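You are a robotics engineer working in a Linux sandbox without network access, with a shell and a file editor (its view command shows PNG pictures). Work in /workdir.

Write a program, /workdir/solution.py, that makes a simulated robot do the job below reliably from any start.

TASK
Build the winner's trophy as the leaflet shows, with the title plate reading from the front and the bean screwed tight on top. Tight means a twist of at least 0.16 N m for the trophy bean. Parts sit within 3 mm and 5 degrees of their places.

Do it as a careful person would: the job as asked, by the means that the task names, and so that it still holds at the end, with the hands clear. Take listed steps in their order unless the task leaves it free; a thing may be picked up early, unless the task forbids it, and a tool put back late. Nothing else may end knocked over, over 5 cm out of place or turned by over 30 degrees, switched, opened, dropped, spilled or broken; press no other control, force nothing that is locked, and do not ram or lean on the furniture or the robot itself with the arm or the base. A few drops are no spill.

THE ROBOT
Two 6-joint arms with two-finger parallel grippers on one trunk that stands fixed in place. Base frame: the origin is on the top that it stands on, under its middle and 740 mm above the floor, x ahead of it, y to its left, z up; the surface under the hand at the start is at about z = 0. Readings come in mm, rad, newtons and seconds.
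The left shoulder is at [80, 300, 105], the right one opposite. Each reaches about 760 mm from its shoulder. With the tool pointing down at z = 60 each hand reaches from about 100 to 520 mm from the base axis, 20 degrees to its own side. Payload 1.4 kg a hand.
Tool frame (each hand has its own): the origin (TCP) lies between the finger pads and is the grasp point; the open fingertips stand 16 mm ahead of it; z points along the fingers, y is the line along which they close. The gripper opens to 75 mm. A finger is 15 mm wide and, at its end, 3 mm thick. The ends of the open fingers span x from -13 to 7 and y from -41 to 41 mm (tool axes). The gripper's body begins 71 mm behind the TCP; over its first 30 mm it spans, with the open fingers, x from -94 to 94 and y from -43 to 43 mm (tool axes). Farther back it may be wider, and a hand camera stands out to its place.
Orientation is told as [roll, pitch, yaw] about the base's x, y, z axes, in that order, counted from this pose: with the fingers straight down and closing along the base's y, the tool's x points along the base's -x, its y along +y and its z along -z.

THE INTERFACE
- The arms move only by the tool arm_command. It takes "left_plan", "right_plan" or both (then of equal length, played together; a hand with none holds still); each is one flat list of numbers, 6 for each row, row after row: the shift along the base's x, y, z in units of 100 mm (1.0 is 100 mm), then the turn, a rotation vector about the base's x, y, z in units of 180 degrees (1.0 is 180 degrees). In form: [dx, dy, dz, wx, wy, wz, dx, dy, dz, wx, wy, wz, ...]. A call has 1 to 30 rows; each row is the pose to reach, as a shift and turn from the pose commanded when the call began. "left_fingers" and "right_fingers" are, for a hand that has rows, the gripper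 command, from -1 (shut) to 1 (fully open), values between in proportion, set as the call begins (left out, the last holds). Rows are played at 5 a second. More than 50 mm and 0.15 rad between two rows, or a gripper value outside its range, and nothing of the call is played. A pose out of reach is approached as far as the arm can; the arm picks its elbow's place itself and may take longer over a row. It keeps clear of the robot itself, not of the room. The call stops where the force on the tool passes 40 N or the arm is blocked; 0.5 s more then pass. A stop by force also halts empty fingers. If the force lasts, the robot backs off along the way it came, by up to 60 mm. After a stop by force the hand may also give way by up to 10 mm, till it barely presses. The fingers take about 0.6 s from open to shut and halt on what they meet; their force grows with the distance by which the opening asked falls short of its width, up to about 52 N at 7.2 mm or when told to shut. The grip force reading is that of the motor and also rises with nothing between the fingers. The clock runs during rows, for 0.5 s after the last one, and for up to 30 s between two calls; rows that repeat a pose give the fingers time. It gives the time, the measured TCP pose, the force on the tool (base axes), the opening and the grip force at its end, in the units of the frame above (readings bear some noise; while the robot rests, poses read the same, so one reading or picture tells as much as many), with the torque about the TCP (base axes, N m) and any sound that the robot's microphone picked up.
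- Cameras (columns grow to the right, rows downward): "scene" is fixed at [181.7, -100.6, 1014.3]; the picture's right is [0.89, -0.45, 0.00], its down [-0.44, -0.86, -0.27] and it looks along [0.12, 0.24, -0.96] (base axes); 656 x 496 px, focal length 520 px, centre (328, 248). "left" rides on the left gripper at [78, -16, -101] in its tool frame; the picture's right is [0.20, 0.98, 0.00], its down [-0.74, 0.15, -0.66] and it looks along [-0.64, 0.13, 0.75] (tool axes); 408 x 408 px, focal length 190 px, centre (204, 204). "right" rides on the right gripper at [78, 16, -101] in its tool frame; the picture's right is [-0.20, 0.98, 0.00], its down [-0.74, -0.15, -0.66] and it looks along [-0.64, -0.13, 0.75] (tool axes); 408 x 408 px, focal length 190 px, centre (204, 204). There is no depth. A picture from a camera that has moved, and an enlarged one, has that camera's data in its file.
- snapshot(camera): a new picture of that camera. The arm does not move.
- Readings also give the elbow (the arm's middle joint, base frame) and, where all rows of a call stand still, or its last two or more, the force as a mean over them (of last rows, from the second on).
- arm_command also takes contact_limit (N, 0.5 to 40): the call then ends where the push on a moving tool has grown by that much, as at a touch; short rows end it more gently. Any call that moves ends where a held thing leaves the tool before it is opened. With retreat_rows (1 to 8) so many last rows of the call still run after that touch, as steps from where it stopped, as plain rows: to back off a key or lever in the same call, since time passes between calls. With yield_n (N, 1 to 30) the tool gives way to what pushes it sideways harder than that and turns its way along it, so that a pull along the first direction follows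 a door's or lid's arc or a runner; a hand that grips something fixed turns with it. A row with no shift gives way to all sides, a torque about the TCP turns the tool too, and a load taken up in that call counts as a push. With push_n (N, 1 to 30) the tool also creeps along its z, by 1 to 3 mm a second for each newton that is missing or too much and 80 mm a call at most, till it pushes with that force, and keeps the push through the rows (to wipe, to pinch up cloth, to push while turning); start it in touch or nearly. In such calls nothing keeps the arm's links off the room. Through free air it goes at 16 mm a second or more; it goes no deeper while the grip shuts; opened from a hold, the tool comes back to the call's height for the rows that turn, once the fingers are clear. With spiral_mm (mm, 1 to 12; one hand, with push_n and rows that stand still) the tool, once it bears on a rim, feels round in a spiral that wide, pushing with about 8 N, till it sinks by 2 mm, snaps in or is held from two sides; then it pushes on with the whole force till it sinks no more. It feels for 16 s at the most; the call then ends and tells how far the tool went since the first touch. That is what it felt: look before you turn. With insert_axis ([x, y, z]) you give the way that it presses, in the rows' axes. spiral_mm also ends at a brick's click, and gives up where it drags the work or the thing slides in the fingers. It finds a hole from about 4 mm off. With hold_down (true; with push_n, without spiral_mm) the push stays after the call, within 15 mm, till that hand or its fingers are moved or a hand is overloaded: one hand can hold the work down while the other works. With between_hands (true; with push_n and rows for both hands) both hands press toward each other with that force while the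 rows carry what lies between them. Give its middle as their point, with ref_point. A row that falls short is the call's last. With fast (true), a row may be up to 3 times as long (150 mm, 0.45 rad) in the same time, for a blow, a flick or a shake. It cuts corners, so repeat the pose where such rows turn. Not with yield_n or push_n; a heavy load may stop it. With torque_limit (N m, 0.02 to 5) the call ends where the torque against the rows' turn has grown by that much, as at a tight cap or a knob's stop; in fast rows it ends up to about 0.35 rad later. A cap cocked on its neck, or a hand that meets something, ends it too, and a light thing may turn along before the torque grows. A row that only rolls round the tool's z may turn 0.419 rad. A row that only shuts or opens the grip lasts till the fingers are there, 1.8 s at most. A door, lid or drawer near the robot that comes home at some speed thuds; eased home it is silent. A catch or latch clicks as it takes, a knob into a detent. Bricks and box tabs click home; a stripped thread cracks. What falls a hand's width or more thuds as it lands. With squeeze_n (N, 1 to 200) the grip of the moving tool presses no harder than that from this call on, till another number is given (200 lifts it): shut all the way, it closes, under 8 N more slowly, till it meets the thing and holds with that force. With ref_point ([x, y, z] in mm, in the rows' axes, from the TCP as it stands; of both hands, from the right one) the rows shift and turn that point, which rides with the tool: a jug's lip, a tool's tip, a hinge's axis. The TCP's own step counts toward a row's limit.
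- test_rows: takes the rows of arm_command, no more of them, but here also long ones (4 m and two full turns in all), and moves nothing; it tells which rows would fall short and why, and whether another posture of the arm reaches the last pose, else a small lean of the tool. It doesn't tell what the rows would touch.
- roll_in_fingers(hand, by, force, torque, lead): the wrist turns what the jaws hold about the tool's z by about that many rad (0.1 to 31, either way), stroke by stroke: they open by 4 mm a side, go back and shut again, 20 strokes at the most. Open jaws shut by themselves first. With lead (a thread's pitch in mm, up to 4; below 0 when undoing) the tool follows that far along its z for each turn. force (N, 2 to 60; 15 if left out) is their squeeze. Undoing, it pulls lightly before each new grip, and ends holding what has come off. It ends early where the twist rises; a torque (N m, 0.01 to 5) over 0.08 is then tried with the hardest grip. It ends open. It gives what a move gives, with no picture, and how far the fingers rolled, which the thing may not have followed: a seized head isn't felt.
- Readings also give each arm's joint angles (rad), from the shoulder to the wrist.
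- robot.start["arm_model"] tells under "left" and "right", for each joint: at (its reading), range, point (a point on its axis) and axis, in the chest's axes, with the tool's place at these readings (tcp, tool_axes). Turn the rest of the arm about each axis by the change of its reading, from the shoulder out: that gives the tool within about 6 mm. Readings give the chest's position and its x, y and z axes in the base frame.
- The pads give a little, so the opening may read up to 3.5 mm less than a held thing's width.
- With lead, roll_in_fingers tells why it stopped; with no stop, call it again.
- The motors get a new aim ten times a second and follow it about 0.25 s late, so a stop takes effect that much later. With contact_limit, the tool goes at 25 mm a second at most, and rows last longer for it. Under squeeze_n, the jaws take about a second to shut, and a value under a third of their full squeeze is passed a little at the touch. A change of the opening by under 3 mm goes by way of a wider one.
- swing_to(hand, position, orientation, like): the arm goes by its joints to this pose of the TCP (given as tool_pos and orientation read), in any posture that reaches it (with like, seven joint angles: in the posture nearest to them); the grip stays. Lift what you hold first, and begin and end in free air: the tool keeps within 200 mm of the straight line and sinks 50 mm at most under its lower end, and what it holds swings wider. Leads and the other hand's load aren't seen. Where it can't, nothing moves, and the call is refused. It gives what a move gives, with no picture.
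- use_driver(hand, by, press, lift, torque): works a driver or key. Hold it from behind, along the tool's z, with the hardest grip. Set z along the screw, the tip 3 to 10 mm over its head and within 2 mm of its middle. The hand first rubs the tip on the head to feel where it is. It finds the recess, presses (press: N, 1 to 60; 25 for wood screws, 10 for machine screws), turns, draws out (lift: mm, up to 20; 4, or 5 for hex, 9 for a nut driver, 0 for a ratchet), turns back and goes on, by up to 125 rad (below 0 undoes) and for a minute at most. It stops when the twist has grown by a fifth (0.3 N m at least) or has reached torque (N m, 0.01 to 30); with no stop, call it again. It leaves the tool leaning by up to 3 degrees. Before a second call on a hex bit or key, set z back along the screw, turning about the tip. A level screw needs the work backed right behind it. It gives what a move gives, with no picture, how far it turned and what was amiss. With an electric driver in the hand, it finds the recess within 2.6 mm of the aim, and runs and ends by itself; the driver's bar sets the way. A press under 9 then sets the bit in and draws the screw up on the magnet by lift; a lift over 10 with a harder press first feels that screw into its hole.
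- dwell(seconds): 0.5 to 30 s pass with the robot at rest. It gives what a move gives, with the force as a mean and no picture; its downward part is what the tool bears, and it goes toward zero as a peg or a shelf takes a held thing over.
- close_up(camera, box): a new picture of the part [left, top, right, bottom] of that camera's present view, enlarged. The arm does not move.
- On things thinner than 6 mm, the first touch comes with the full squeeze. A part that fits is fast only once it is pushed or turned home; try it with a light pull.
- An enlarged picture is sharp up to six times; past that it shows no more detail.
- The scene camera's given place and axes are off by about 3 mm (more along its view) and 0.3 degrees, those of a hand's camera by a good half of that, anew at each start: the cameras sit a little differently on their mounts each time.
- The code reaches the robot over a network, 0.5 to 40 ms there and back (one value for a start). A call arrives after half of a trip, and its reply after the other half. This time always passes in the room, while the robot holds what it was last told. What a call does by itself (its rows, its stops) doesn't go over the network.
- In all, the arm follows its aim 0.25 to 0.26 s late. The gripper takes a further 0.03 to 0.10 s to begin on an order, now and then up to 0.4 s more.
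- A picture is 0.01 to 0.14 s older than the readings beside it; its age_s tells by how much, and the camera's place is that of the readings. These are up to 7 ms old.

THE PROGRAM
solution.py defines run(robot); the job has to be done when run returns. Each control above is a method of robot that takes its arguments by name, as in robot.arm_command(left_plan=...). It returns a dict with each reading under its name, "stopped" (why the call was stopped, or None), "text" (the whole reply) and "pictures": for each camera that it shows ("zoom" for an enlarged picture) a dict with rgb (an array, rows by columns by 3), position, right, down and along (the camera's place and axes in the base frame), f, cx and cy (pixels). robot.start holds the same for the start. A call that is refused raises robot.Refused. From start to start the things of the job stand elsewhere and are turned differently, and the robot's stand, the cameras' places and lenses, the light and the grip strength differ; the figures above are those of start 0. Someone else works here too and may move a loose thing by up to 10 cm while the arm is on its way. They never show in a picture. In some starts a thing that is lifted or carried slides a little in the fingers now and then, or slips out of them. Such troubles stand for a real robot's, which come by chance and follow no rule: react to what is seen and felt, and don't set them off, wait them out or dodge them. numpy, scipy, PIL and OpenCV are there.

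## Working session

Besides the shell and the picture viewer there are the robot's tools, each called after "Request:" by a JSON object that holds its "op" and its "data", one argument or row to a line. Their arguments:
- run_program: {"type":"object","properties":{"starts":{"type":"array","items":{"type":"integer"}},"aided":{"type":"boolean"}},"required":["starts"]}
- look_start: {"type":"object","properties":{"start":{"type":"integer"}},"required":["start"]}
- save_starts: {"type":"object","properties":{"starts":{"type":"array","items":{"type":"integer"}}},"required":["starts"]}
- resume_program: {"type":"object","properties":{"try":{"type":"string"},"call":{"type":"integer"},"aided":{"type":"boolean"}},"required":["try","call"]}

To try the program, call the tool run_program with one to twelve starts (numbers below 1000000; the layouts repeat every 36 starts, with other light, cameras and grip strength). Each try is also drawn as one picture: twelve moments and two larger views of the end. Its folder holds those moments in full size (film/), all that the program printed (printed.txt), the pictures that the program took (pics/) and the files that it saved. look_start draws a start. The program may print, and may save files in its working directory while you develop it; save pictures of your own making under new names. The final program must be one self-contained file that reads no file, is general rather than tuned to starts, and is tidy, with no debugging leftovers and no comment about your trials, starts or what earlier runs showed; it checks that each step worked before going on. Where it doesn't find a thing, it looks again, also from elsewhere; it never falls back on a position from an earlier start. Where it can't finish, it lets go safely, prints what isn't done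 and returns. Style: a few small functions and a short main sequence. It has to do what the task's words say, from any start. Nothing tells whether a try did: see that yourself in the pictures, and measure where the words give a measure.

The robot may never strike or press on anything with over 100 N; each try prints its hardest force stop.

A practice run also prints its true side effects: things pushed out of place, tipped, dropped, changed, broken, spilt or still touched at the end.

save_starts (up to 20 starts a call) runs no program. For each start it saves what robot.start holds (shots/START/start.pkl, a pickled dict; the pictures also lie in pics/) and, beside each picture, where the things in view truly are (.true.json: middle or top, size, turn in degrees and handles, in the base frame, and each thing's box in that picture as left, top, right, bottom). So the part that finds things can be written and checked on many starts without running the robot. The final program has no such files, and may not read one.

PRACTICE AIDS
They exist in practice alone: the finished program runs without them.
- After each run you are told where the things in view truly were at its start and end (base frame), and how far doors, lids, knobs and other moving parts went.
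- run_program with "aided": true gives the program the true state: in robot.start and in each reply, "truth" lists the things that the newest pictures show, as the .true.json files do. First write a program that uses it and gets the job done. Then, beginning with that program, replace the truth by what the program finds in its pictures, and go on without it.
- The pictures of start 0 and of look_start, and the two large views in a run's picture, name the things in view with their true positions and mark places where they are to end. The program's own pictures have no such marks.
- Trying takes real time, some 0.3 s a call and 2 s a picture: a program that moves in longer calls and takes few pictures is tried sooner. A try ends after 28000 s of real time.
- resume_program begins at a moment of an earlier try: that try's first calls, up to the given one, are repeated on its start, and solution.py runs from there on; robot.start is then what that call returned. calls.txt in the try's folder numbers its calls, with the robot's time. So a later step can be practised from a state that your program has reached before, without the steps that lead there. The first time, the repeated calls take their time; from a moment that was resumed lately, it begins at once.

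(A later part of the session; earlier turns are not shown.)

```bash
cd /workdir; cat src/f_recognising.py src/h_views.py
```

```text
# ---------------------------------------------------------------- recognising things

# Warmth, redness and lightness, as logarithms counted from the blue of the table.
TINTS = dict(plinth=(0.23, 0, -0.5), leaflet=(0.36, 0, 0.4), rest=(0.9, -0.2, -0.3), foot=(1.2, -0.6, -0.4),
             column=(0.55, 0.1, -0.6), collar=(0.2, 0, -0.1), stem=(1.0, 1.1, -0.6), saucer=(1.2, -0.6, -0.3),
             cup=(1.4, -0.6, -0.7), lid=(0.42, -0.05, 0.5), bean=(1.1, -0.15, -0.9), plate=(1.1, -0.6, 0))
FIRST_YAWS = dict(plinth=np.arange(4) * pi / 2, leaflet=[0], rest=[-0.8, 0, 0.8], cup=np.arange(8) * pi / 4,
                  bean=np.arange(3) * pi / 3)
MARBLE_TOP = corners((-65, 65), (-58, 58), (PLINTH_TOP,))  # the plinth's sides mirror the table
SLOT_RAILS = corners((SLOT_X - 4, SLOT_X + 4), np.linspace(-45, 45, 7), (50,))
Guess = collections.namedtuple("Guess", "score name place in_sight")


class Segments:
    """What stands out from the table in one picture, as patches at several levels of contrast, largest first."""

    def __init__(self, view):
        self.view, self.free, self.patches = view, self.open_table(view), []
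        if self.free.sum() < 500:
            return
        logs = np.log(cv2.GaussianBlur(view.rgb.astype(np.float32), (0, 0), 1) + 8)
        self.tints = logs @ np.float32([[1, 1, 1 / 3], [0, -2, 1 / 3], [-1, 1, 1 / 3]])
        sample = self.tints[self.free][::7]
        self.tints -= np.median(sample[sample[:, 0] <= np.median(sample[:, 0])], axis=0)
        contrast = (self.tints[..., 0] + 0.3 * np.clip(self.tints[..., 2], 0, 0.6)) * self.free
        for level in (0.13, 0.22, 0.4, 0.65):
            for contour in cv2.findContours(np.uint8(contrast > level), cv2.RETR_EXTERNAL, cv2.CHAIN_APPROX_SIMPLE)[0]:
                if cv2.contourArea(contour) > 30:
                    self.patches.append((cv2.drawContours(0 * np.uint8(self.free), [contour], 0, 1, -1) > 0) & self.free)
        self.patches.sort(key=lambda patch: -patch.sum())

    @staticmethod
    def open_table(view):
        """Which pixels look at the table, past the robot and what it has built."""
        world, shape = view.world, view.size[::-1] // 4
        ground = view.ground(np.indices(shape)[::-1].reshape(2, -1).T * 4.0 + 2)
        robot = world.arm_bodies("left") + world.arm_bodies("right")
        robot += world.bodies(["stand"] + world.things("left") + world.things("right"))
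        robot += world.bodies(world.things("plinth") if "plinth" in world.found else [])
        free = (np.abs(ground[:, :2] - (350, 0)) < (400, 780)).all(1)
        free[free] = ~hidden(world.frame(view.camera)[:3, 3], ground[free], robot, 2.5)
        return free.reshape(shape).repeat(4, 0).repeat(4, 1)

    def share_on(self, mask, points):
        pixels = self.view.project(points)[0]
        columns, rows = pixels[self.view.within(pixels)].astype(int).T
        return mask[rows, columns].sum() / len(points)

    def match(self, patch, name, stance, turning):
        """Slides and turns a thing till its picture covers the patch best: the overlap and the place."""
        view, body = self.view, SOLIDS[name][0]
        shapes, to_camera = shapes_of(view.world, name), inv(view.world.frame(view.camera))
        left, top, width, height = cv2.boundingRect(np.uint8(patch))
        low = np.maximum((left - width // 2 - 4, top - height // 2 - 4), 0)
        window = np.s_[low[1]:top + 3 * height // 2 + 4, low[0]:left + 3 * width // 2 + 4]
        patch, free = patch[window], self.free[window]

        def place(x, y, turn=0.0):
            return pose((x, y, 0), turn / body.radius * Z) @ stance

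        def drawn(shapes, values):
            mask, frame = np.zeros(patch.shape, np.uint8), to_camera @ place(*values)
            for points in shapes:
                local = carry(frame, points)
                pixels = local[:, :2] / np.maximum(local[:, 2:], 20) * view.focal + view.centre - low - 0.5
                cv2.fillConvexPoly(mask, cv2.convexHull(np.int32(8 * pixels)), 1, shift=3)
            return mask.view(bool) & free

        def overlap(values):
            whole = drawn(shapes, values)
            sure = drawn([MARBLE_TOP], values) if name == "plinth" else whole
            return np.count_nonzero(whole & patch) / np.count_nonzero(sure | patch)

        height = 40 if name == "leaflet" else carry(stance, body.middle)[2]
        first = np.r_[view.ground(np.argwhere(patch).mean(0)[None, ::-1] + low, height)[0, :2], [0] * turning]
        if overlap(first) < 0.3:
            return 0.0, None
        simplex = first + body.radius / 3 * np.eye(len(first) + 1, len(first))
        best = minimize(lambda values: -overlap(values), first, method="Nelder-Mead",
                        options=dict(initial_simplex=simplex, xatol=body.radius / 50, fatol=0.01))
        return -best.fun, place(*best.x)

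    def guesses(self, patch):
        """What a patch may be, by its colour and shape."""
        world, tint = self.view.world, np.median(self.tints[patch], axis=0)
        spot = self.view.ground(np.argwhere(patch).mean(0)[None, ::-1], PLINTH_TOP + 10)[0]
        for name, usual in TINTS.items():
            leeway, base = 0.08 + 0.35 * hypot(*usual[:2]), SOLIDS[name][0].points
            oddness = norm((tint - usual) / (leeway, 0.6 * leeway, 0.5))
            for stance, turning in stances(world, name, spot) if oddness < 2 and not world.parent(name) else []:
                overlap, place = self.match(patch, name, stance, turning)
                if overlap < 0.55 or name == "leaflet" and place[0, 0] < 0.7:
                    continue
                in_sight = self.share_on(self.free, carry(place, base[base[:, 2] < 60]))
                if name == "plinth":
                    in_sight = 1.5 * min(in_sight, self.share_on(self.tints[..., 0] > 0.45, carry(place, SLOT_RAILS)))
                if in_sight > 0.45:
                    yield Guess(overlap - 0.05 * oddness ** 2, name, place, in_sight)


def stances(world, name, spot):
    """The poses in which a thing is looked for, but for its place, each with whether its yaw shows.

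    A part that was lost may have fallen over, and may lie on the plinth.
    """
    standing = [(pose(turn=yaw * Z), name in FIRST_YAWS) for yaw in FIRST_YAWS.get(name, [0]) if name != "plate"]
    if name not in world.lost:
        return standing
    yaws = dict(cup=8, bean=8, column=4, stem=4, plate=4).get(name, int(name in LIES))
    lying = [(pose(turn=count * pi / 4 * Z) @ LIES[name], yaws > 1) for count in range(yaws)]
    aside = (np.abs(carry(inv(world.frame("plinth")), spot)[:2]) > (70, 63)).any()
    return [(raised(frame, height), turning) for frame, turning in standing + lying
            for height in (0, PLINTH_TOP)[:2 - aside]]


def shapes_of(world, name):
    """The corners of a thing's bodies and of what it carries, in its own frame."""
    carried = [(solid.points, inv(world.frame(name)) @ frame) for solid, frame in world.bodies(world.things(name))]
    if name == "rest" and "plate" not in world.tree:
        carried = [(SOLIDS["plate"][0].points, pose(8 * Z))]
    return [solid.points for solid in SOLIDS[name]] + [carry(frame, points) for points, frame in carried]


def level(place, shift, turn):
    """Ways in which a thing may be off, given along the base's axes."""
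    return adjoint(pose(turn=-turn_of(place))) * spread(shift, turn)


def book_loose(world, name, place):
    world.found.add(name)
    world.lost.discard(name)
    world.lying = world.lying | {name} if place[2, 2] < 0.7 else world.lying - {name}
    world.put(name, None, place, level(place, (4, 4, 0.1), (0.1, 0.1, 3)))


def book_found(world, name, place):
    """Enters a thing as newly seen. The plate stands in its rest with its face toward the robot."""
    if name == "rest":
        place = place @ pose(turn=pi * Z * (place[0, 0] < 0))
        if "plate" not in world.tree:
            world.put("plate", "rest", pose(8 * Z), spread((0.3, 0.7, 0.2), (0.1, 1, 0.2)))
    book_loose(world, name, place)
    world.loosen(name, spread((40, 40, 8), (3, 3, 4)) if name == "leaflet" else level(place, (40, 40, 0), (0, 0, 4)))


def pin(view, name, place):
    """Tells the filter in which direction the camera saw a thing. Gives False, and does not, if that is too far off."""
    world, point = view.world, view.world.frame(name)[:3, 3]
    across = np.linalg.svd(place[None, :3, 3] - world.frame(view.camera)[:3, 3])[2][1:] / 3
    off, doubt = across @ (place[:3, 3] - point), across @ world.doubt(name, view.camera, point) @ across.T
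    turn = wrap((yaw_of(place) - yaw_of(world.frame(name))) * (2 if name in ("rest", "bean") else 1))
    if off @ inv(doubt + np.eye(2)) @ off > 16 or name in FIRST_YAWS and abs(turn) > 0.25:
        return False
    rows = np.c_[across, np.zeros((2, 3))]
    motion = adjoint(pose(-point)) @ (world.jacobian(name) - world.jacobian(view.camera))
    world.learn(name, view.camera, motion, rows.T @ rows, rows.T @ off)
    return True


def trial(view, guess):
    """How well a guess's outline fits, tried on a copy of the filter and with some freedom in distance."""
    view = copy.copy(view)
    view.world = copy.deepcopy(view.world)
    book_found(view.world, guess.name, guess.place)
    view.world.loosen(guess.name, level(guess.place, (0, 0, 6), (1, 1, 0)))
    pin(view, guess.name, guess.place)
    return fit(view, guess.name, needed=2)


def alike(guess, other):
    turn = inv(guess.place) @ other.place
    lean = abs(turn[2, 2]) if guess.name in ("column", "stem", "plate") else turn[2, 2]
    return (guess.name == other.name and lean > 0.8 and abs(guess.place - other.place)[2, 3] < 1
            and (guess.name != "plinth" or turn[0, 0] > 0.8))


def see_leaflet(view, place, merit):
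    """The leaflet is seldom seen whole, so the best of its sightings counts."""
    world = view.world
    if merit > world.hunches.get("leaflet", [0])[0]:
        world.hunches["leaflet"] = merit, place[:3, 3]
        if merit > 1.6:
            book_found(world, "leaflet", place)
            pin(view, "leaflet", place)
            fit(view, "leaflet", 0.75)
    return "leaflet" if merit > 1.6 else None


def recognise(view, point):
    """Enters the thing that an enlarged picture shows in front of a point, and gives its name.

    A thing that is not shown beyond doubt is only kept as a hunch.
    """
    world, segments, tried = view.world, Segments(view), []
    central = [patch for patch in segments.patches if segments.share_on(patch, point[None])]
    found = sorted((guess for patch in central for guess in segments.guesses(patch)), key=lambda guess: -guess.score)
    for guess in found:
        if guess.score > found[0].score - 0.15 and not any(alike(guess, other) for _, other in tried):
            tried.append((guess.score + trial(view, guess), guess))
    tried.sort(key=lambda entry: -entry[0])
    note('tried',' '.join('%s%s %.2f %.2f %.0f s%.1f|'%(g.name,'~'*int(g.place[2,2]<.7)+'^'*int(carry(g.place,SOLIDS[g.name][0].points)[:,2].min()>35),g.score,t-g.score,yaw_of(g.place)*57.3,g.in_sight) for t,g in tried))
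    if not tried or tried[0][0] < 1.2:
        return None
    merit, (score, name, place, in_sight) = tried[0]
    if name == "leaflet":
        return see_leaflet(view, place, merit - 0.15 * (in_sight < 0.85))
    handle_unclear = name == "cup" and any(guess.name == name and guess.score > score - 0.012
                                           and (guess.place.T @ place)[0, 0] < 0.9 for guess in found)
    enough = max([score + 0.65 if name == "plinth" else 1.3] + [rival for rival, _ in tried[1:]]) + 0.1
    if merit < enough or in_sight < 0.85 or handle_unclear:
        if merit > world.hunches.get(name, [0])[0]:
            world.hunches[name] = merit, place[:3, 3]
        return None
    if name not in world.found or not pin(view, name, place):
        book_found(world, name, place)
        pin(view, name, place)
    fit(view, name, 0.75)
    return name


def lose(world, name):
    """Notes that a thing is no longer where it was believed to be."""
    point = world.frame(name)[:3, 3] * (1, 1, 0)
    if world.parent(name):
        world.put(name, None, pose(point), spread(0, 0))
    world.found.discard(name)
    world.hunches.pop(name, None)
    world.lying.discard(name)
    if name != "plinth":
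        world.hunches[name] = 0, point
    if name in HEIGHT:
        world.lost.add(name)


# ---------------------------------------------------------------- looking for things

HIGH_VIEW, LOW_VIEW = (-0.39, 1.565, 1.42, 0, 0), (-0.36, 1.92, 1.405, 0, 0)  # postures, but for the swing


def rest_posture(hand):
    return np.array([0.6 * SIDE[hand], -0.3, 1.4, 1.0, 0, 0])


def go_to_rest(rig, hand):
    rig.travel(hand, rest_posture(hand))


def bearing(hand, point):
    return atan2(point[1] - 300 * SIDE[hand], point[0] - 60)


def lookouts(world, hand, point, distances, tilts, others=(None,)):
    """Free postures from which the hand's camera has a clear sight of the point, best first."""
    space, mount = Space(world, hand, floor=lowest_safe(world), others=others), world.tree[hand + " camera"][1][:3, 3]
    screens = world.bodies(n for n in ("leaflet", "stand") if n in world.tree) + world.arm_bodies(OTHER[hand], others[0])
    for swing, distance, tilt in itertools.product((0, 20, -20, 40, -40, 65, -65, 90, -90), distances, tilts):
        axes = pointing(bearing(hand, point) + radians(swing), radians(tilt))
        tool = pose(point - carry(axes, mount + distance * np.array([-0.26, 0.1 * SIDE[hand], 0.96]))) @ axes
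        joints = world.solve(hand, tool, 0.06)
        if joints is not None and wrist_out(chain(hand, joints)) > 100 and space.room(joints) > 18:
            if not hidden(carry(tool, mount), point[None], screens, 0)[0]:
                yield joints


def rise(rig, hand):
    """From wherever the hand starts, straight up and then back to a high posture."""
    tool = rig.world.frame(hand)
    heading = bearing(hand, tool[:3, 3])
    back = -30 * np.array([np.cos(heading), np.sin(heading), 0]) * (norm(tool[:2, 3] - (60, 300 * SIDE[hand])) > 300)
    rig.line(hand, pose((*(tool[:3, 3] + back)[:2], 270)) @ pointing(heading, radians(45)))


def calibrate(rig, hand):
    """Finds how the camera sits on its mount, from the open fingertips."""
    rig.world.put("fingertips", hand, pose(), spread(0.05, 0.05))
    rig.measure(hand, "fingertips", (0, 0, 10), 46)
    del rig.world.tree["fingertips"]


def look_round(rig, camera):
    """Takes a close look at all that stands out in a camera's picture. Gives the names of the things recognised."""
    wide = rig.view(camera)
    segments, looked_at = Segments(wide), []
    for patch in segments.patches:
        if any(old[patch].mean() > 0.5 and (name and not rig.world.lost or patch.sum() > 0.6 * old.sum())
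               for old, name in looked_at):
            continue
        if any(segments.guesses(patch)):
            pixels = np.argwhere(patch)[:, ::-1] + 0.5
            point = wide.ground(pixels.mean(0, keepdims=True))[0]
            radius = (1.5 * np.abs(pixels - pixels.mean(0)).max() + 4) * wide.project(point)[1] / wide.focal
            view = rig.view(camera, point, radius)
            looked_at.append((patch, view and recognise(view, point)))
    return {name for _, name in looked_at if name}


def stations():
    """Cameras and postures that together show the whole table. A camera without a posture looks as it stands."""
    yield from ((camera, None) for camera in ("scene", *SIDE))
    for folded, swings in ((HIGH_VIEW, (-10, 35, -45)), (LOW_VIEW, (-80, -25, 30, 85, -110)), (HIGH_VIEW, (80, 10, -80))):
        for swing, hand in itertools.product(swings, SIDE):
            yield hand, np.r_[radians(swing) * SIDE[hand], folded]
        yield "scene", None


def closer_look(world, point, count):
    """A camera and a posture for a look down on a point, another for each count."""
    hands = sorted(SIDE, key=lambda hand: -SIDE[hand] * point[1])[::-1 if count % 2 else 1]
    choices = ((hand, joints) for hand in hands for joints in lookouts(world, hand, point, (260, 330, 420), (15, 35, 0)))
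    return next(itertools.islice(choices, 9 * (count // 2), None), ("scene", None))


def visit(rig, hand, posture):
    """Goes to a posture if there is room for that, and tells whether it did."""
    if Space(rig.world, hand, floor=lowest_safe(rig.world)).room(posture) < 10:
        return False
    with contextlib.suppress(NoWay):
        rig.travel(hand, posture)
        return True
    return False


def visit_any(rig, hand, postures):
    return any(visit(rig, hand, joints) for joints in itertools.islice(postures, 4))


def viewpoints(rig, point):
    """Gives one hand after the other to look at a point: first as they stand, then from more and more sides."""
    for skip, hand in itertools.product((None, 0, 9, 27), SIDE):
        choices = itertools.islice(lookouts(rig.world, hand, point, (230, 280, 340), (50, 35, 65)), skip, None)
        if skip is None or visit_any(rig, hand, choices):
            yield hand


def search(rig, wanted):
    """Looks from more and more places till the wanted things are all found. Hunches are followed first."""
    world, tour, visits = rig.world, stations(), collections.Counter()
    while missing := [name for name in wanted if name not in world.found]:
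        hunch = next((name for name in missing if name in world.hunches and visits[name] < 5), None)
        if hunch:
            camera, posture = closer_look(world, world.hunches.pop(hunch)[1], visits[hunch])
            visits[hunch] += 1
        else:
            camera, posture = next(tour, (None, None))
        note('search',missing,hunch,camera,posture)
        if camera is None:
            raise NotFound(f"not found: {', '.join(missing)}")
        if posture is None or not world.things(camera) and visit(rig, camera, posture):
            look_round(rig, camera)


def survey(rig):
    """Finds all things, and lets each hand's camera take its bearings from the plinth and the rod."""
    world = rig.world
    look_round(rig, "scene")
    for hand in SIDE:
        calibrate(rig, hand)
        rise(rig, hand)
    for hand in SIDE:
        rig.play(hand, [np.r_[radians(-55) * SIDE[hand], HIGH_VIEW]])
        look_round(rig, hand)
    search(rig, ["plinth", "leaflet", "rest", *ORDER, "bean"])
    for hand in SIDE:
        go_to_rest(rig, hand)
    for hand in SIDE:
        for spot, radius, distances, tilts in (((0, 0, 80), 150, (330, 300, 360), (30, 45, 20)),
                                               ((ROD_X, 0, ROD_TOP - 15), 40, (260, 230, 300, 350), (60, 45, 75, 30))):
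            point = carry(world.frame("plinth"), spot)
            visit_any(rig, hand, lookouts(world, hand, point, distances, tilts))
            rig.measure(hand, "plinth", spot, radius)
```

```bash
cd /workdir; cat src/g_motion.py src/i_plans.py
```

```text
# ---------------------------------------------------------------- moving

class Trouble(Exception):
    """A step did not work out."""


class NoWay(Trouble):
    """A move was not begun, for want of room."""


class NotFound(Trouble):
    """A thing was looked for from everywhere."""


FLOOR = (block((-900, 1200), (-1200, 1200), (-50, 0)), np.eye(4))
SELF_MARGIN = 14.0  # the robot keeps this much room round its own parts
MOUNTS = [(block((33, 90), (-93, 93), (0, 25)), pose(300 * side * Y)) for side in SIDE.values()]


class Space:
    """Tells how far an arm, with what it holds, stays from everything else.

    The other arm is taken where it is, or at all the postures given.
    """

    def __init__(self, world, hand, opening=None, ignore=(), load=None, floor=None, others=(None,)):
        self.world, self.hand = world, hand
        self.opening = world.opening[hand] if opening is None else opening
        load = {name: inv(world.frame(hand)) @ world.frame(name) for name in world.things(hand)} if load is None else load
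        self.load = [(solid, grip) for name, grip in load.items() for solid in SOLIDS[name]]
        self.fixed = world.bodies(name for name in world.things() if name not in (*ignore, *load))
        self.other = [body for joints in others for body in world.arm_bodies(OTHER[hand], joints)]
        self.floor = [] if floor is None else [(FLOOR[0], pose(floor * Z))]

    def room(self, joints, enough=40.0):
        frames = self.world.links(self.hand, joints)
        hand = hand_bodies(self.hand, frames[6], self.opening) + [(s, frames[6] @ grip) for s, grip in self.load]
        links = link_bodies(frames)
        enough = clearance(hand + links[1:], self.fixed, min(enough, wrist_out(frames) - 40))
        enough = clearance(hand + links[3:], self.floor, enough)
        enough = clearance(hand + links[1:], self.other, enough + SELF_MARGIN) - SELF_MARGIN
        return clearance(hand, links[:2] + MOUNTS, enough + SELF_MARGIN / 2) - SELF_MARGIN / 2

    def route(self, start, goal, margin):
        """Corners of a free way between two postures, from two trees that grow toward each other. None if it fails.

        The way keeps the margin, except close to an end that has less room itself.
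        """
        ends = [(end, self.room(end) - 2) for end in (start, goal)]

        def free(joints):
            needed = min(margin, *(room + 1.5 * margin * norm(joints - end) for end, room in ends))
            return self.room(joints, needed + 1) > needed

        def open_way(a, b):
            count = int(np.abs(b - a) @ (560, 560, 480, 260, 200, 140) / 30) + 1
            return all(free(a + (b - a) * t) for t in np.random.default_rng(0).permutation(count + 1) / count)

        def shortened(way):
            if len(way) < 3:
                return way
            skip = next(i for i in range(len(way) - 1, 0, -1) if i == 1 or open_way(way[0], way[i]))
            return way[:1] + shortened(way[skip:])

        chance, trees = np.random.default_rng(0), [[[start]], [[goal]]]
        high = np.array([0, -0.25, 1.5, 0.9, 0, 0])
        for count in range(250):
            grown, other = trees[count % 2], trees[1 - count % 2]
            way = grown[0]
            if count:
                aim = start + (goal - start) * chance.random(6)
                aim += (high - aim) * chance.random() * (0, 1, 1, 1, 1, 1) + chance.normal(0, 0.1 + count / 400, 6)
                way = min(grown, key=lambda w: norm(w[-1] - aim))
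                aim = way[-1] + (np.clip(aim, LOW + 0.05, HIGH - 0.05) - way[-1]) * chance.uniform(0.3, 1)
                if not open_way(way[-1], aim):
                    continue
                way = way + [aim]
                grown.append(way)
            rest = min(other, key=lambda w: norm(w[-1] - way[-1]))
            if open_way(way[-1], rest[-1]):
                return shortened((way + rest[::-1])[::-1 if count % 2 else 1])
        return None


def lowest_safe(world):
    """How low a hand may travel: above the loose parts, or above the rod as long as a tall thing is not found."""
    return 50 if world.found >= {"plinth", "leaflet"} else 240


def in_steps(hand, start, end):
    """Postures from start (left out) to end, each within one row of the one before."""
    tools = [chain(hand, start + (end - start) * t)[6] for t in np.linspace(0, 1, 6)]
    pace = max(max(norm((a - b)[:3, 3]) / 40, norm(turn_of(a @ inv(b))) / 0.125) for a, b in zip(tools, tools[1:]))
    count = int(5 * pace) + 1
    return [start + (end - start) * t for t in np.arange(1, count + 1) / count]


def rows_for(hand, origin, tools):
    rows = [np.r_[(tool - origin)[:3, 3] / 100, turn_of(tool @ inv(origin)) / pi] for tool in tools]
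    return {hand + "_plan": np.ravel(rows).tolist()}


class Drive:
    """What an arm was last told, which way its joints were going, and how far they hang under their commands."""

    def __init__(self, world, hand):
        self.aim, self.command = world.joints[hand], chain(hand, world.motors[hand])[6]
        self.lead, self.sag = np.zeros(6), np.zeros(6)


class Rig:
    """The robot, moved and read through the filter."""

    def __init__(self, robot):
        self.robot, self.reply, self.world = robot, robot.start, World(robot.start)
        self.drives = {hand: Drive(self.world, hand) for hand in SIDE}
        self.lenses = {name: View(self.world, name, picture) for name, picture in robot.start["pictures"].items()}

    def call(self, control, **arguments):
        try:
            reply = getattr(self.robot, control)(**arguments)
        except self.robot.Refused as refusal:
            raise Trouble(f"{control} was refused: {refusal}") from refusal
        if "left_tool_pos" in reply:
            self.reply = reply
            self.world.read(reply)
        return reply

    def play(self, hand, way, touching=False, **options):
        """Runs through joint postures, leading each joint by its friction. Tells whether a torque limit ended it.

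        The joints are soft: where a move may touch something, aiming past it makes a gentle push.
        """
        world, drive = self.world, self.drives[hand]
        start = last = drive.aim if touching else world.joints[hand]
        postures = [joints for a, b in zip([start, *way], way) for joints in in_steps(hand, a, b)]
        while postures:
            origin, tools = drive.command, []
            while postures and len(tools) < 27:
                joints = postures.pop(0)
                change = np.where(abs(way[-1] - start) + abs(joints - start) > 0.004, joints - last, 0)
                drive.lead, drive.aim, last = np.clip(drive.lead + change / 0.0015, -1, 1), joints, joints
                command = chain(hand, joints + drive.sag + drive.lead * (FRICTION + BACKLASH))[6]
                tools, drive.command = tools + between(drive.command, command, 48, 0.145), command
                world.follow(hand, np.where(abs(joints - way[-1]) > 0.012, joints, world.motors[hand]))
            reply = self.call("arm_command", **rows_for(hand, origin, tools + tools[-1:]), **options)
            stopped = reply["stopped"] or next((key for key in reply if "out of reach" in key), None)
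            if stopped:
                self.drives[hand] = Drive(world, hand)
                if "torque_limit" in options and "torque" in stopped:
                    return True
                raise Trouble(f"the {hand} arm was stopped: {stopped}")
        if not touching:
            lag = np.clip(last + drive.lead * BACKLASH - world.motors[hand], -0.04, 0.04)
            drive.sag += lag * min(0.35 + 3 * norm(last - start), 0.8)
        return False

    def line(self, hand, *tools, step=25.0, touching=False, **options):
        """Moves the tool along straight lines."""
        starts = [self.world.links(hand, self.drives[hand].aim if touching else None)[6], *tools]
        postures = [self.world.solve(hand, tool, 0.0) for a, b in zip(starts, tools) for tool in between(a, b, step, 0.12)]
        if any(joints is None for joints in postures):
            raise Trouble(f"the {hand} arm cannot reach along its way")
        return self.play(hand, postures, touching, **options)

    def travel(self, hand, goal):
        """Moves to a posture by a way that keeps clear of everything and well above the loose parts."""
        if goal is None:
            raise Trouble(f"the {hand} arm cannot reach its goal")
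        start, space = self.world.joints[hand], Space(self.world, hand, floor=lowest_safe(self.world))
        if np.abs(goal - start).max() < 0.02:
            return
        way = space.route(start, goal, 24.0) or space.route(start, goal, 12.0)
        if way is None:
            raise NoWay(f"the {hand} arm finds no free way")
        self.play(hand, way[1:])

    def allows(self, hand, *tools):
        """Asks the robot whether its own body lets the tool come through these poses to the last."""
        start, postures = self.world.joints[hand], [self.world.solve(hand, tool, -1) for tool in tools]
        if any(joints is None for joints in postures):
            return False
        postures = [start + (postures[0] - start) * t for t in np.arange(1, 11) / 11] + postures
        rows = rows_for(hand, self.drives[hand].command, [chain(hand, joints)[6] for joints in postures])
        short = self.call("test_rows", **rows).get(hand + " hand would fall short", "")
        return str(len(postures)) not in re.findall(r"\d+", short.split("(")[0])

    def fingers(self, hand, opening, squeeze=200):
        self.play(hand, [self.drives[hand].aim] * (6 if opening == 0 else 2), touching=True,
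                  squeeze_n=squeeze, **{hand + "_fingers": min(opening / 37.5 - 1, 1)})

    def view(self, camera, point=None, radius=0.0):
        """A new picture; with a point, enlarged round it. None if that is out of the camera's field."""
        if point is None:
            return View(self.world, camera, self.call("snapshot", camera=camera)["pictures"][camera])
        lens = self.lenses[camera]
        pixel, depth = lens.project(point)
        if depth < 30 or not lens.within(pixel):
            return None
        half = lens.size / 2 * np.clip(2 * radius * lens.focal / depth / lens.size.min(), 1 / 6, 1)
        middle = np.clip(pixel, half, lens.size - half)
        box = [int(round(value)) for value in (*(middle - half), *(middle + half))]
        return View(self.world, camera, self.call("close_up", camera=camera, box=box)["pictures"]["zoom"])

    def measure(self, camera, name, spot=None, radius=None, also=(), needed=0.6):
        """Takes a close look at a thing, or at a spot on it. Gives those of it and the things named that fit."""
        points = np.vstack([solid.points for solid in SOLIDS[name]])
        middle = (points.min(0) + points.max(0)) / 2
        point = carry(self.world.frame(name), middle if spot is None else spot)
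        doubt = np.sqrt(np.linalg.eigvalsh(self.world.doubt(name, camera + " camera", point))[1])
        view = self.view(camera, point, (radius or 1.15 * norm(points - middle, axis=1).max()) + 3 * doubt + 3)
        return {thing for thing in (name, *also) if view and fit(view, thing, needed) >= needed}


# ---------------------------------------------------------------- planning grips

# The width between the fingers, and how high the fingertips stay above the part's base.
GRIPS = dict(foot=(56, 1.8), column=(34, 6), collar=(42, 1.8), stem=(26, 2.5), saucer=(28, 13.5), cup=(57, 22),
             lid=(24, 9), bean=(23, 22), plate=(3, 22))
SEAT = dict(zip(ORDER + ["bean"], PLINTH_TOP + np.cumsum([0] + [HEIGHT[name] for name in ORDER])), plate=PLINTH_TOP)
MOUTH = dict(dict.fromkeys(SEAT, ROD_TOP), plate=51.0)  # where a part begins to go on or in
FINAL_YAW = dict(plate=0.0, cup=radians(-88.5))  # tightening the bean drags the cup on a little
STEEP = radians(57)  # from this tilt on, the rod passes the palm
SWINGS = np.radians([0, 15, -15, 30, -30, 45, -45, 60, -60, 75, -75, 90, -90, 105, -105, 120, -120, 135, -135])


def opening_for(name):
    return min(GRIPS[name][0] + (30 if name == "bean" else 22), 75)


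def grip_on(name, heading, tilt):
    """The tool in the part's frame."""
    side = (-1 if tilt < 0 else 1, 1, 1)
    return pose(GRIPS[name][1] * Z, heading * Z) @ pose(-2.5 * X * side) @ pointing(0, tilt) @ pose(-CORNER * side)


def heading_of(tool):
    return atan2(-tool[0, 1], tool[1, 1])


def tilt_of(tool):
    return atan2(-tool[2, 0], -tool[2, 2])


def over(world, name, height, yaw=0.0):
    """A part's frame at some height on the upright line through its place."""
    return world.frame("plinth") @ pose((SLOT_X if name == "plate" else ROD_X, 0, height), yaw * Z)


def holding(world, name, grip, height, heading):
    """The tool that holds a part over its place, with the hand at this heading in the plinth's frame."""
    return over(world, name, height, heading - heading_of(grip)) @ grip


def above(tool, height=70):
    """The tool raised. If it is tilted backward it also straightens, for the wrist would run out."""
    return raised(tool, height) @ pose(turn=-np.clip(-tilt_of(tool) - 0.15, 0, 0.4) * height / 70 * Y)


def least_room(space, tools):
    """The least clearance over these tool poses; below zero if one is out of reach."""
    postures = [space.world.solve(space.hand, tool, 0.05) for tool in tools]
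    if any(joints is None for joints in postures):
        return -99.0
    return min(space.room(joints, 20.0) for joints in postures)


def working_space(world, hand, name):
    """The room for a hand at the trophy, where its fingers may come close to the parts below."""
    close = [part for part in ORDER if SEAT[part] < SEAT[name]] + ["lid"] * (name == "cup")
    return Space(world, hand, GRIPS[name][0] + 12, [name, *close], {}, -5, [rest_posture(OTHER[hand])])


def leaned(name, grip, tilt):
    """The grip after the hand has pivoted about its pads to another tilt."""
    pads = pose((GRIPS[name][1] + 5) * Z, heading_of(grip) * Z)
    return pads @ pose(turn=(tilt_of(grip) - tilt) * Y) @ inv(pads) @ grip


def way_down(world, hand, name, grip, heading):
    """Heights and grips that take a part down to its place, as far as the hand has room."""
    space, way, height = working_space(world, hand, name), [], MOUTH[name] + 22
    while True:
        if height < MOUTH[name] - 45 and SEAT[name] + GRIPS[name][1] < ROD_TOP - 80 and tilt_of(grip) < STEEP - 0.01:
            turned = leaned(name, grip, STEEP)
            if least_room(space, [holding(world, name, turned, way[-1][0], heading)]) > 8:
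                grip = turned
                way.append((way[-1][0], grip))
        if least_room(space, [holding(world, name, grip, max(height, PLINTH_TOP + 7), heading)]) < 7:
            return way
        way.append((height, grip))
        if height == SEAT[name]:
            return way
        height = max(height - 14, SEAT[name])


def best_way_down(world, hand, name, grip):
    """The cost, the hand's heading and the way with which it gets a part closest to its place."""
    line, best = over(world, name, 0), (np.inf, None, [])
    swings = dict(plate=[], bean=np.radians(range(48, -1, -6))).get(name, SWINGS[:11])
    right = [FINAL_YAW[name] + heading_of(grip)] if name in FINAL_YAW else []
    for heading in right + [bearing(hand, line[:3, 3]) - yaw_of(line) + swing for swing in swings]:
        way = way_down(world, hand, name, grip, heading)
        if way and way[-1][0] <= max(MOUTH[name] - 35, SEAT[name]):
            cost = way[-1][0] - SEAT[name] + 25 * (right not in ([], [heading]))
            if cost < best[0] - 5:
                best = cost, heading, way
            if way[-1][0] == SEAT[name]:
                break
    return best


def headings_on(name, base):
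    """Headings of the hand, in the part's frame, at which the fingers find a good hold."""
    if name in ("plate", "bean"):
        return [pi / 2, -pi / 2] if name == "plate" else [0, pi, 0.5, -0.5, pi + 0.5, pi - 0.5, pi / 2, -pi / 2]
    return [heading for heading in base + SWINGS if name != "cup" or abs(np.sin(heading)) < 0.82]


def failed_before(world, hand, tool):
    """Whether the hand has gone for a part in nearly this pose twice already."""
    return sum(other == hand and norm((tool - old)[:3, 3]) < 25 and norm(turn_of(inv(old) @ tool)) < 0.2
               for other, old in world.grasps) > 1


def grips_at(world, hand, name, tilt):
    """Rooms and grips with which the hand can take the part from where it stands, the roomiest first."""
    frame = world.frame(name)
    space = Space(world, hand, opening_for(name), [name] + ["rest"] * (name == "plate"), {}, None, [rest_posture(OTHER[hand])])
    grips = [grip_on(name, heading, tilt) for heading in headings_on(name, bearing(hand, frame[:3, 3]) - yaw_of(frame))]
    grips = [grip for grip in grips if not failed_before(world, hand, frame @ grip)]
    rooms = [least_room(space, [frame @ grip, above(frame @ grip)]) for grip in grips]
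    return [(rooms[i], grips[i]) for i in np.argsort(np.negative(rooms), kind="stable") if rooms[i] > 3]


def best_plan(world, name):
    """The hand and the grip with which a part is best taken from where it stands."""
    plans = []
    tilts = (10, 20, 30, 0) if name == "plate" else (35, 28, 42, 22, 15, 0, -15, -24, -30)
    for hand, (rank, tilt) in itertools.product(SIDE, enumerate(tilts)):
        price = 3 * rank + abs(norm(world.frame(name)[:2, 3] - (60, 300 * SIDE[hand])) - 300) / 100
        if plans and min(plan[0] for plan in plans) < price:
            continue
        for room, grip in grips_at(world, hand, name, radians(tilt))[:None if name in FINAL_YAW else 1]:
            cost = best_way_down(world, hand, name, grip)[0]
            plans.append((price + 20 - room + 20 / room - 1 + min(cost, 200), hand, grip))
    if not plans:
        raise Trouble(f"no hand can take the {name}")
    return min(plans, key=lambda plan: plan[0])[1:]


def best_hand(world, name):
    """The least cost at which a part goes into its place from a well-chosen grip, and the hand for that."""
    return min((best_way_down(world, hand, name, grip_on(name, 0, radians(35)))[0], hand) for hand in SIDE)


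def good_spot(world, hand, name, grip):
    """A free spot where this hand can stand a part down; if possible, to be taken well by the best hand for it."""
    here, tried = world.frame(name)[:3, 3], copy.deepcopy(world)
    space = Space(world, hand, opening_for(name), [name], {}, None, [rest_posture(OTHER[hand])])
    points = sorted(corners(range(120, 460, 35), range(-490, 500, 35), (0,)), key=lambda point: norm(point - here))
    for taker, point, swing in itertools.product((best_hand(world, name)[1], hand, None), points, (0, 0.5, -0.5)):
        place = pose(point, (bearing(hand, point) + swing - heading_of(grip)) * Z)
        tried.put(name, None, place, spread(0, 0))
        if (clearance(tried.bodies([name]), space.fixed) > 30
                and least_room(space, [place @ grip, above(place @ grip)]) > 10
                and (not taker or any(room > 10 for room, _ in grips_at(tried, taker, name, radians(35))))):
            return place
    raise Trouble(f"there is no free spot for the {name}")


def standoff(world, hand, tool, distances=(60,)):
    """A pose behind this one, along the fingers or, where the wrist would run out, flatter."""
    behind = [pose(carry(pointing(heading_of(tool), tilt), -distance * Z)) @ raised(tool, 3)
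              for distance in distances for tilt in np.linspace(tilt_of(tool), pi / 2, 6)]
    return next((pose_ for pose_ in behind if world.solve(hand, pose_, 0.05) is not None), behind[0])


def swing_range(world, hand, name, tilt):
    """The least and the greatest heading, in the plinth's frame, at which a hand can hold a part on the rod."""
    space, line = working_space(world, hand, name), over(world, name, 0)
    middle, heights = bearing(hand, line[:3, 3]) - yaw_of(line), (SEAT[name], SEAT[name] + 9)

    def free(heading):
        tools = [over(world, name, z) @ grip_on(name, heading, tilt) for z in heights]
        return least_room(space, tools + [standoff(world, hand, tools[0])] * (name == "cup")) > 8

    return [[middle, *itertools.takewhile(free, middle + sign * np.radians(range(3, 90, 3)))][-1] for sign in (-1, 1)]


def best_stroke(world, angle):
    """The hand, its tilt, heading and turn that take the cup farthest through this angle, clear of the handle."""
    strokes = []
    for hand, tilt in itertools.product(SIDE, np.radians([40, 55])):
        low, high = swing_range(world, hand, "cup", tilt)
        for heading in np.linspace(low, high, 25):
            turn = np.clip(heading + angle, low, high) - heading
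            if abs(np.sin(heading - turn_in_place(world, "cup"))) < 0.78:
                cost = abs(angle - turn) + 0.02 * (abs(2 * heading + turn - low - high) + low - high + tilt)
                strokes.append((cost, hand, tilt, heading, turn))
    if not strokes:
        raise Trouble("no hand can turn the cup")
    return min(strokes)[1:]
```

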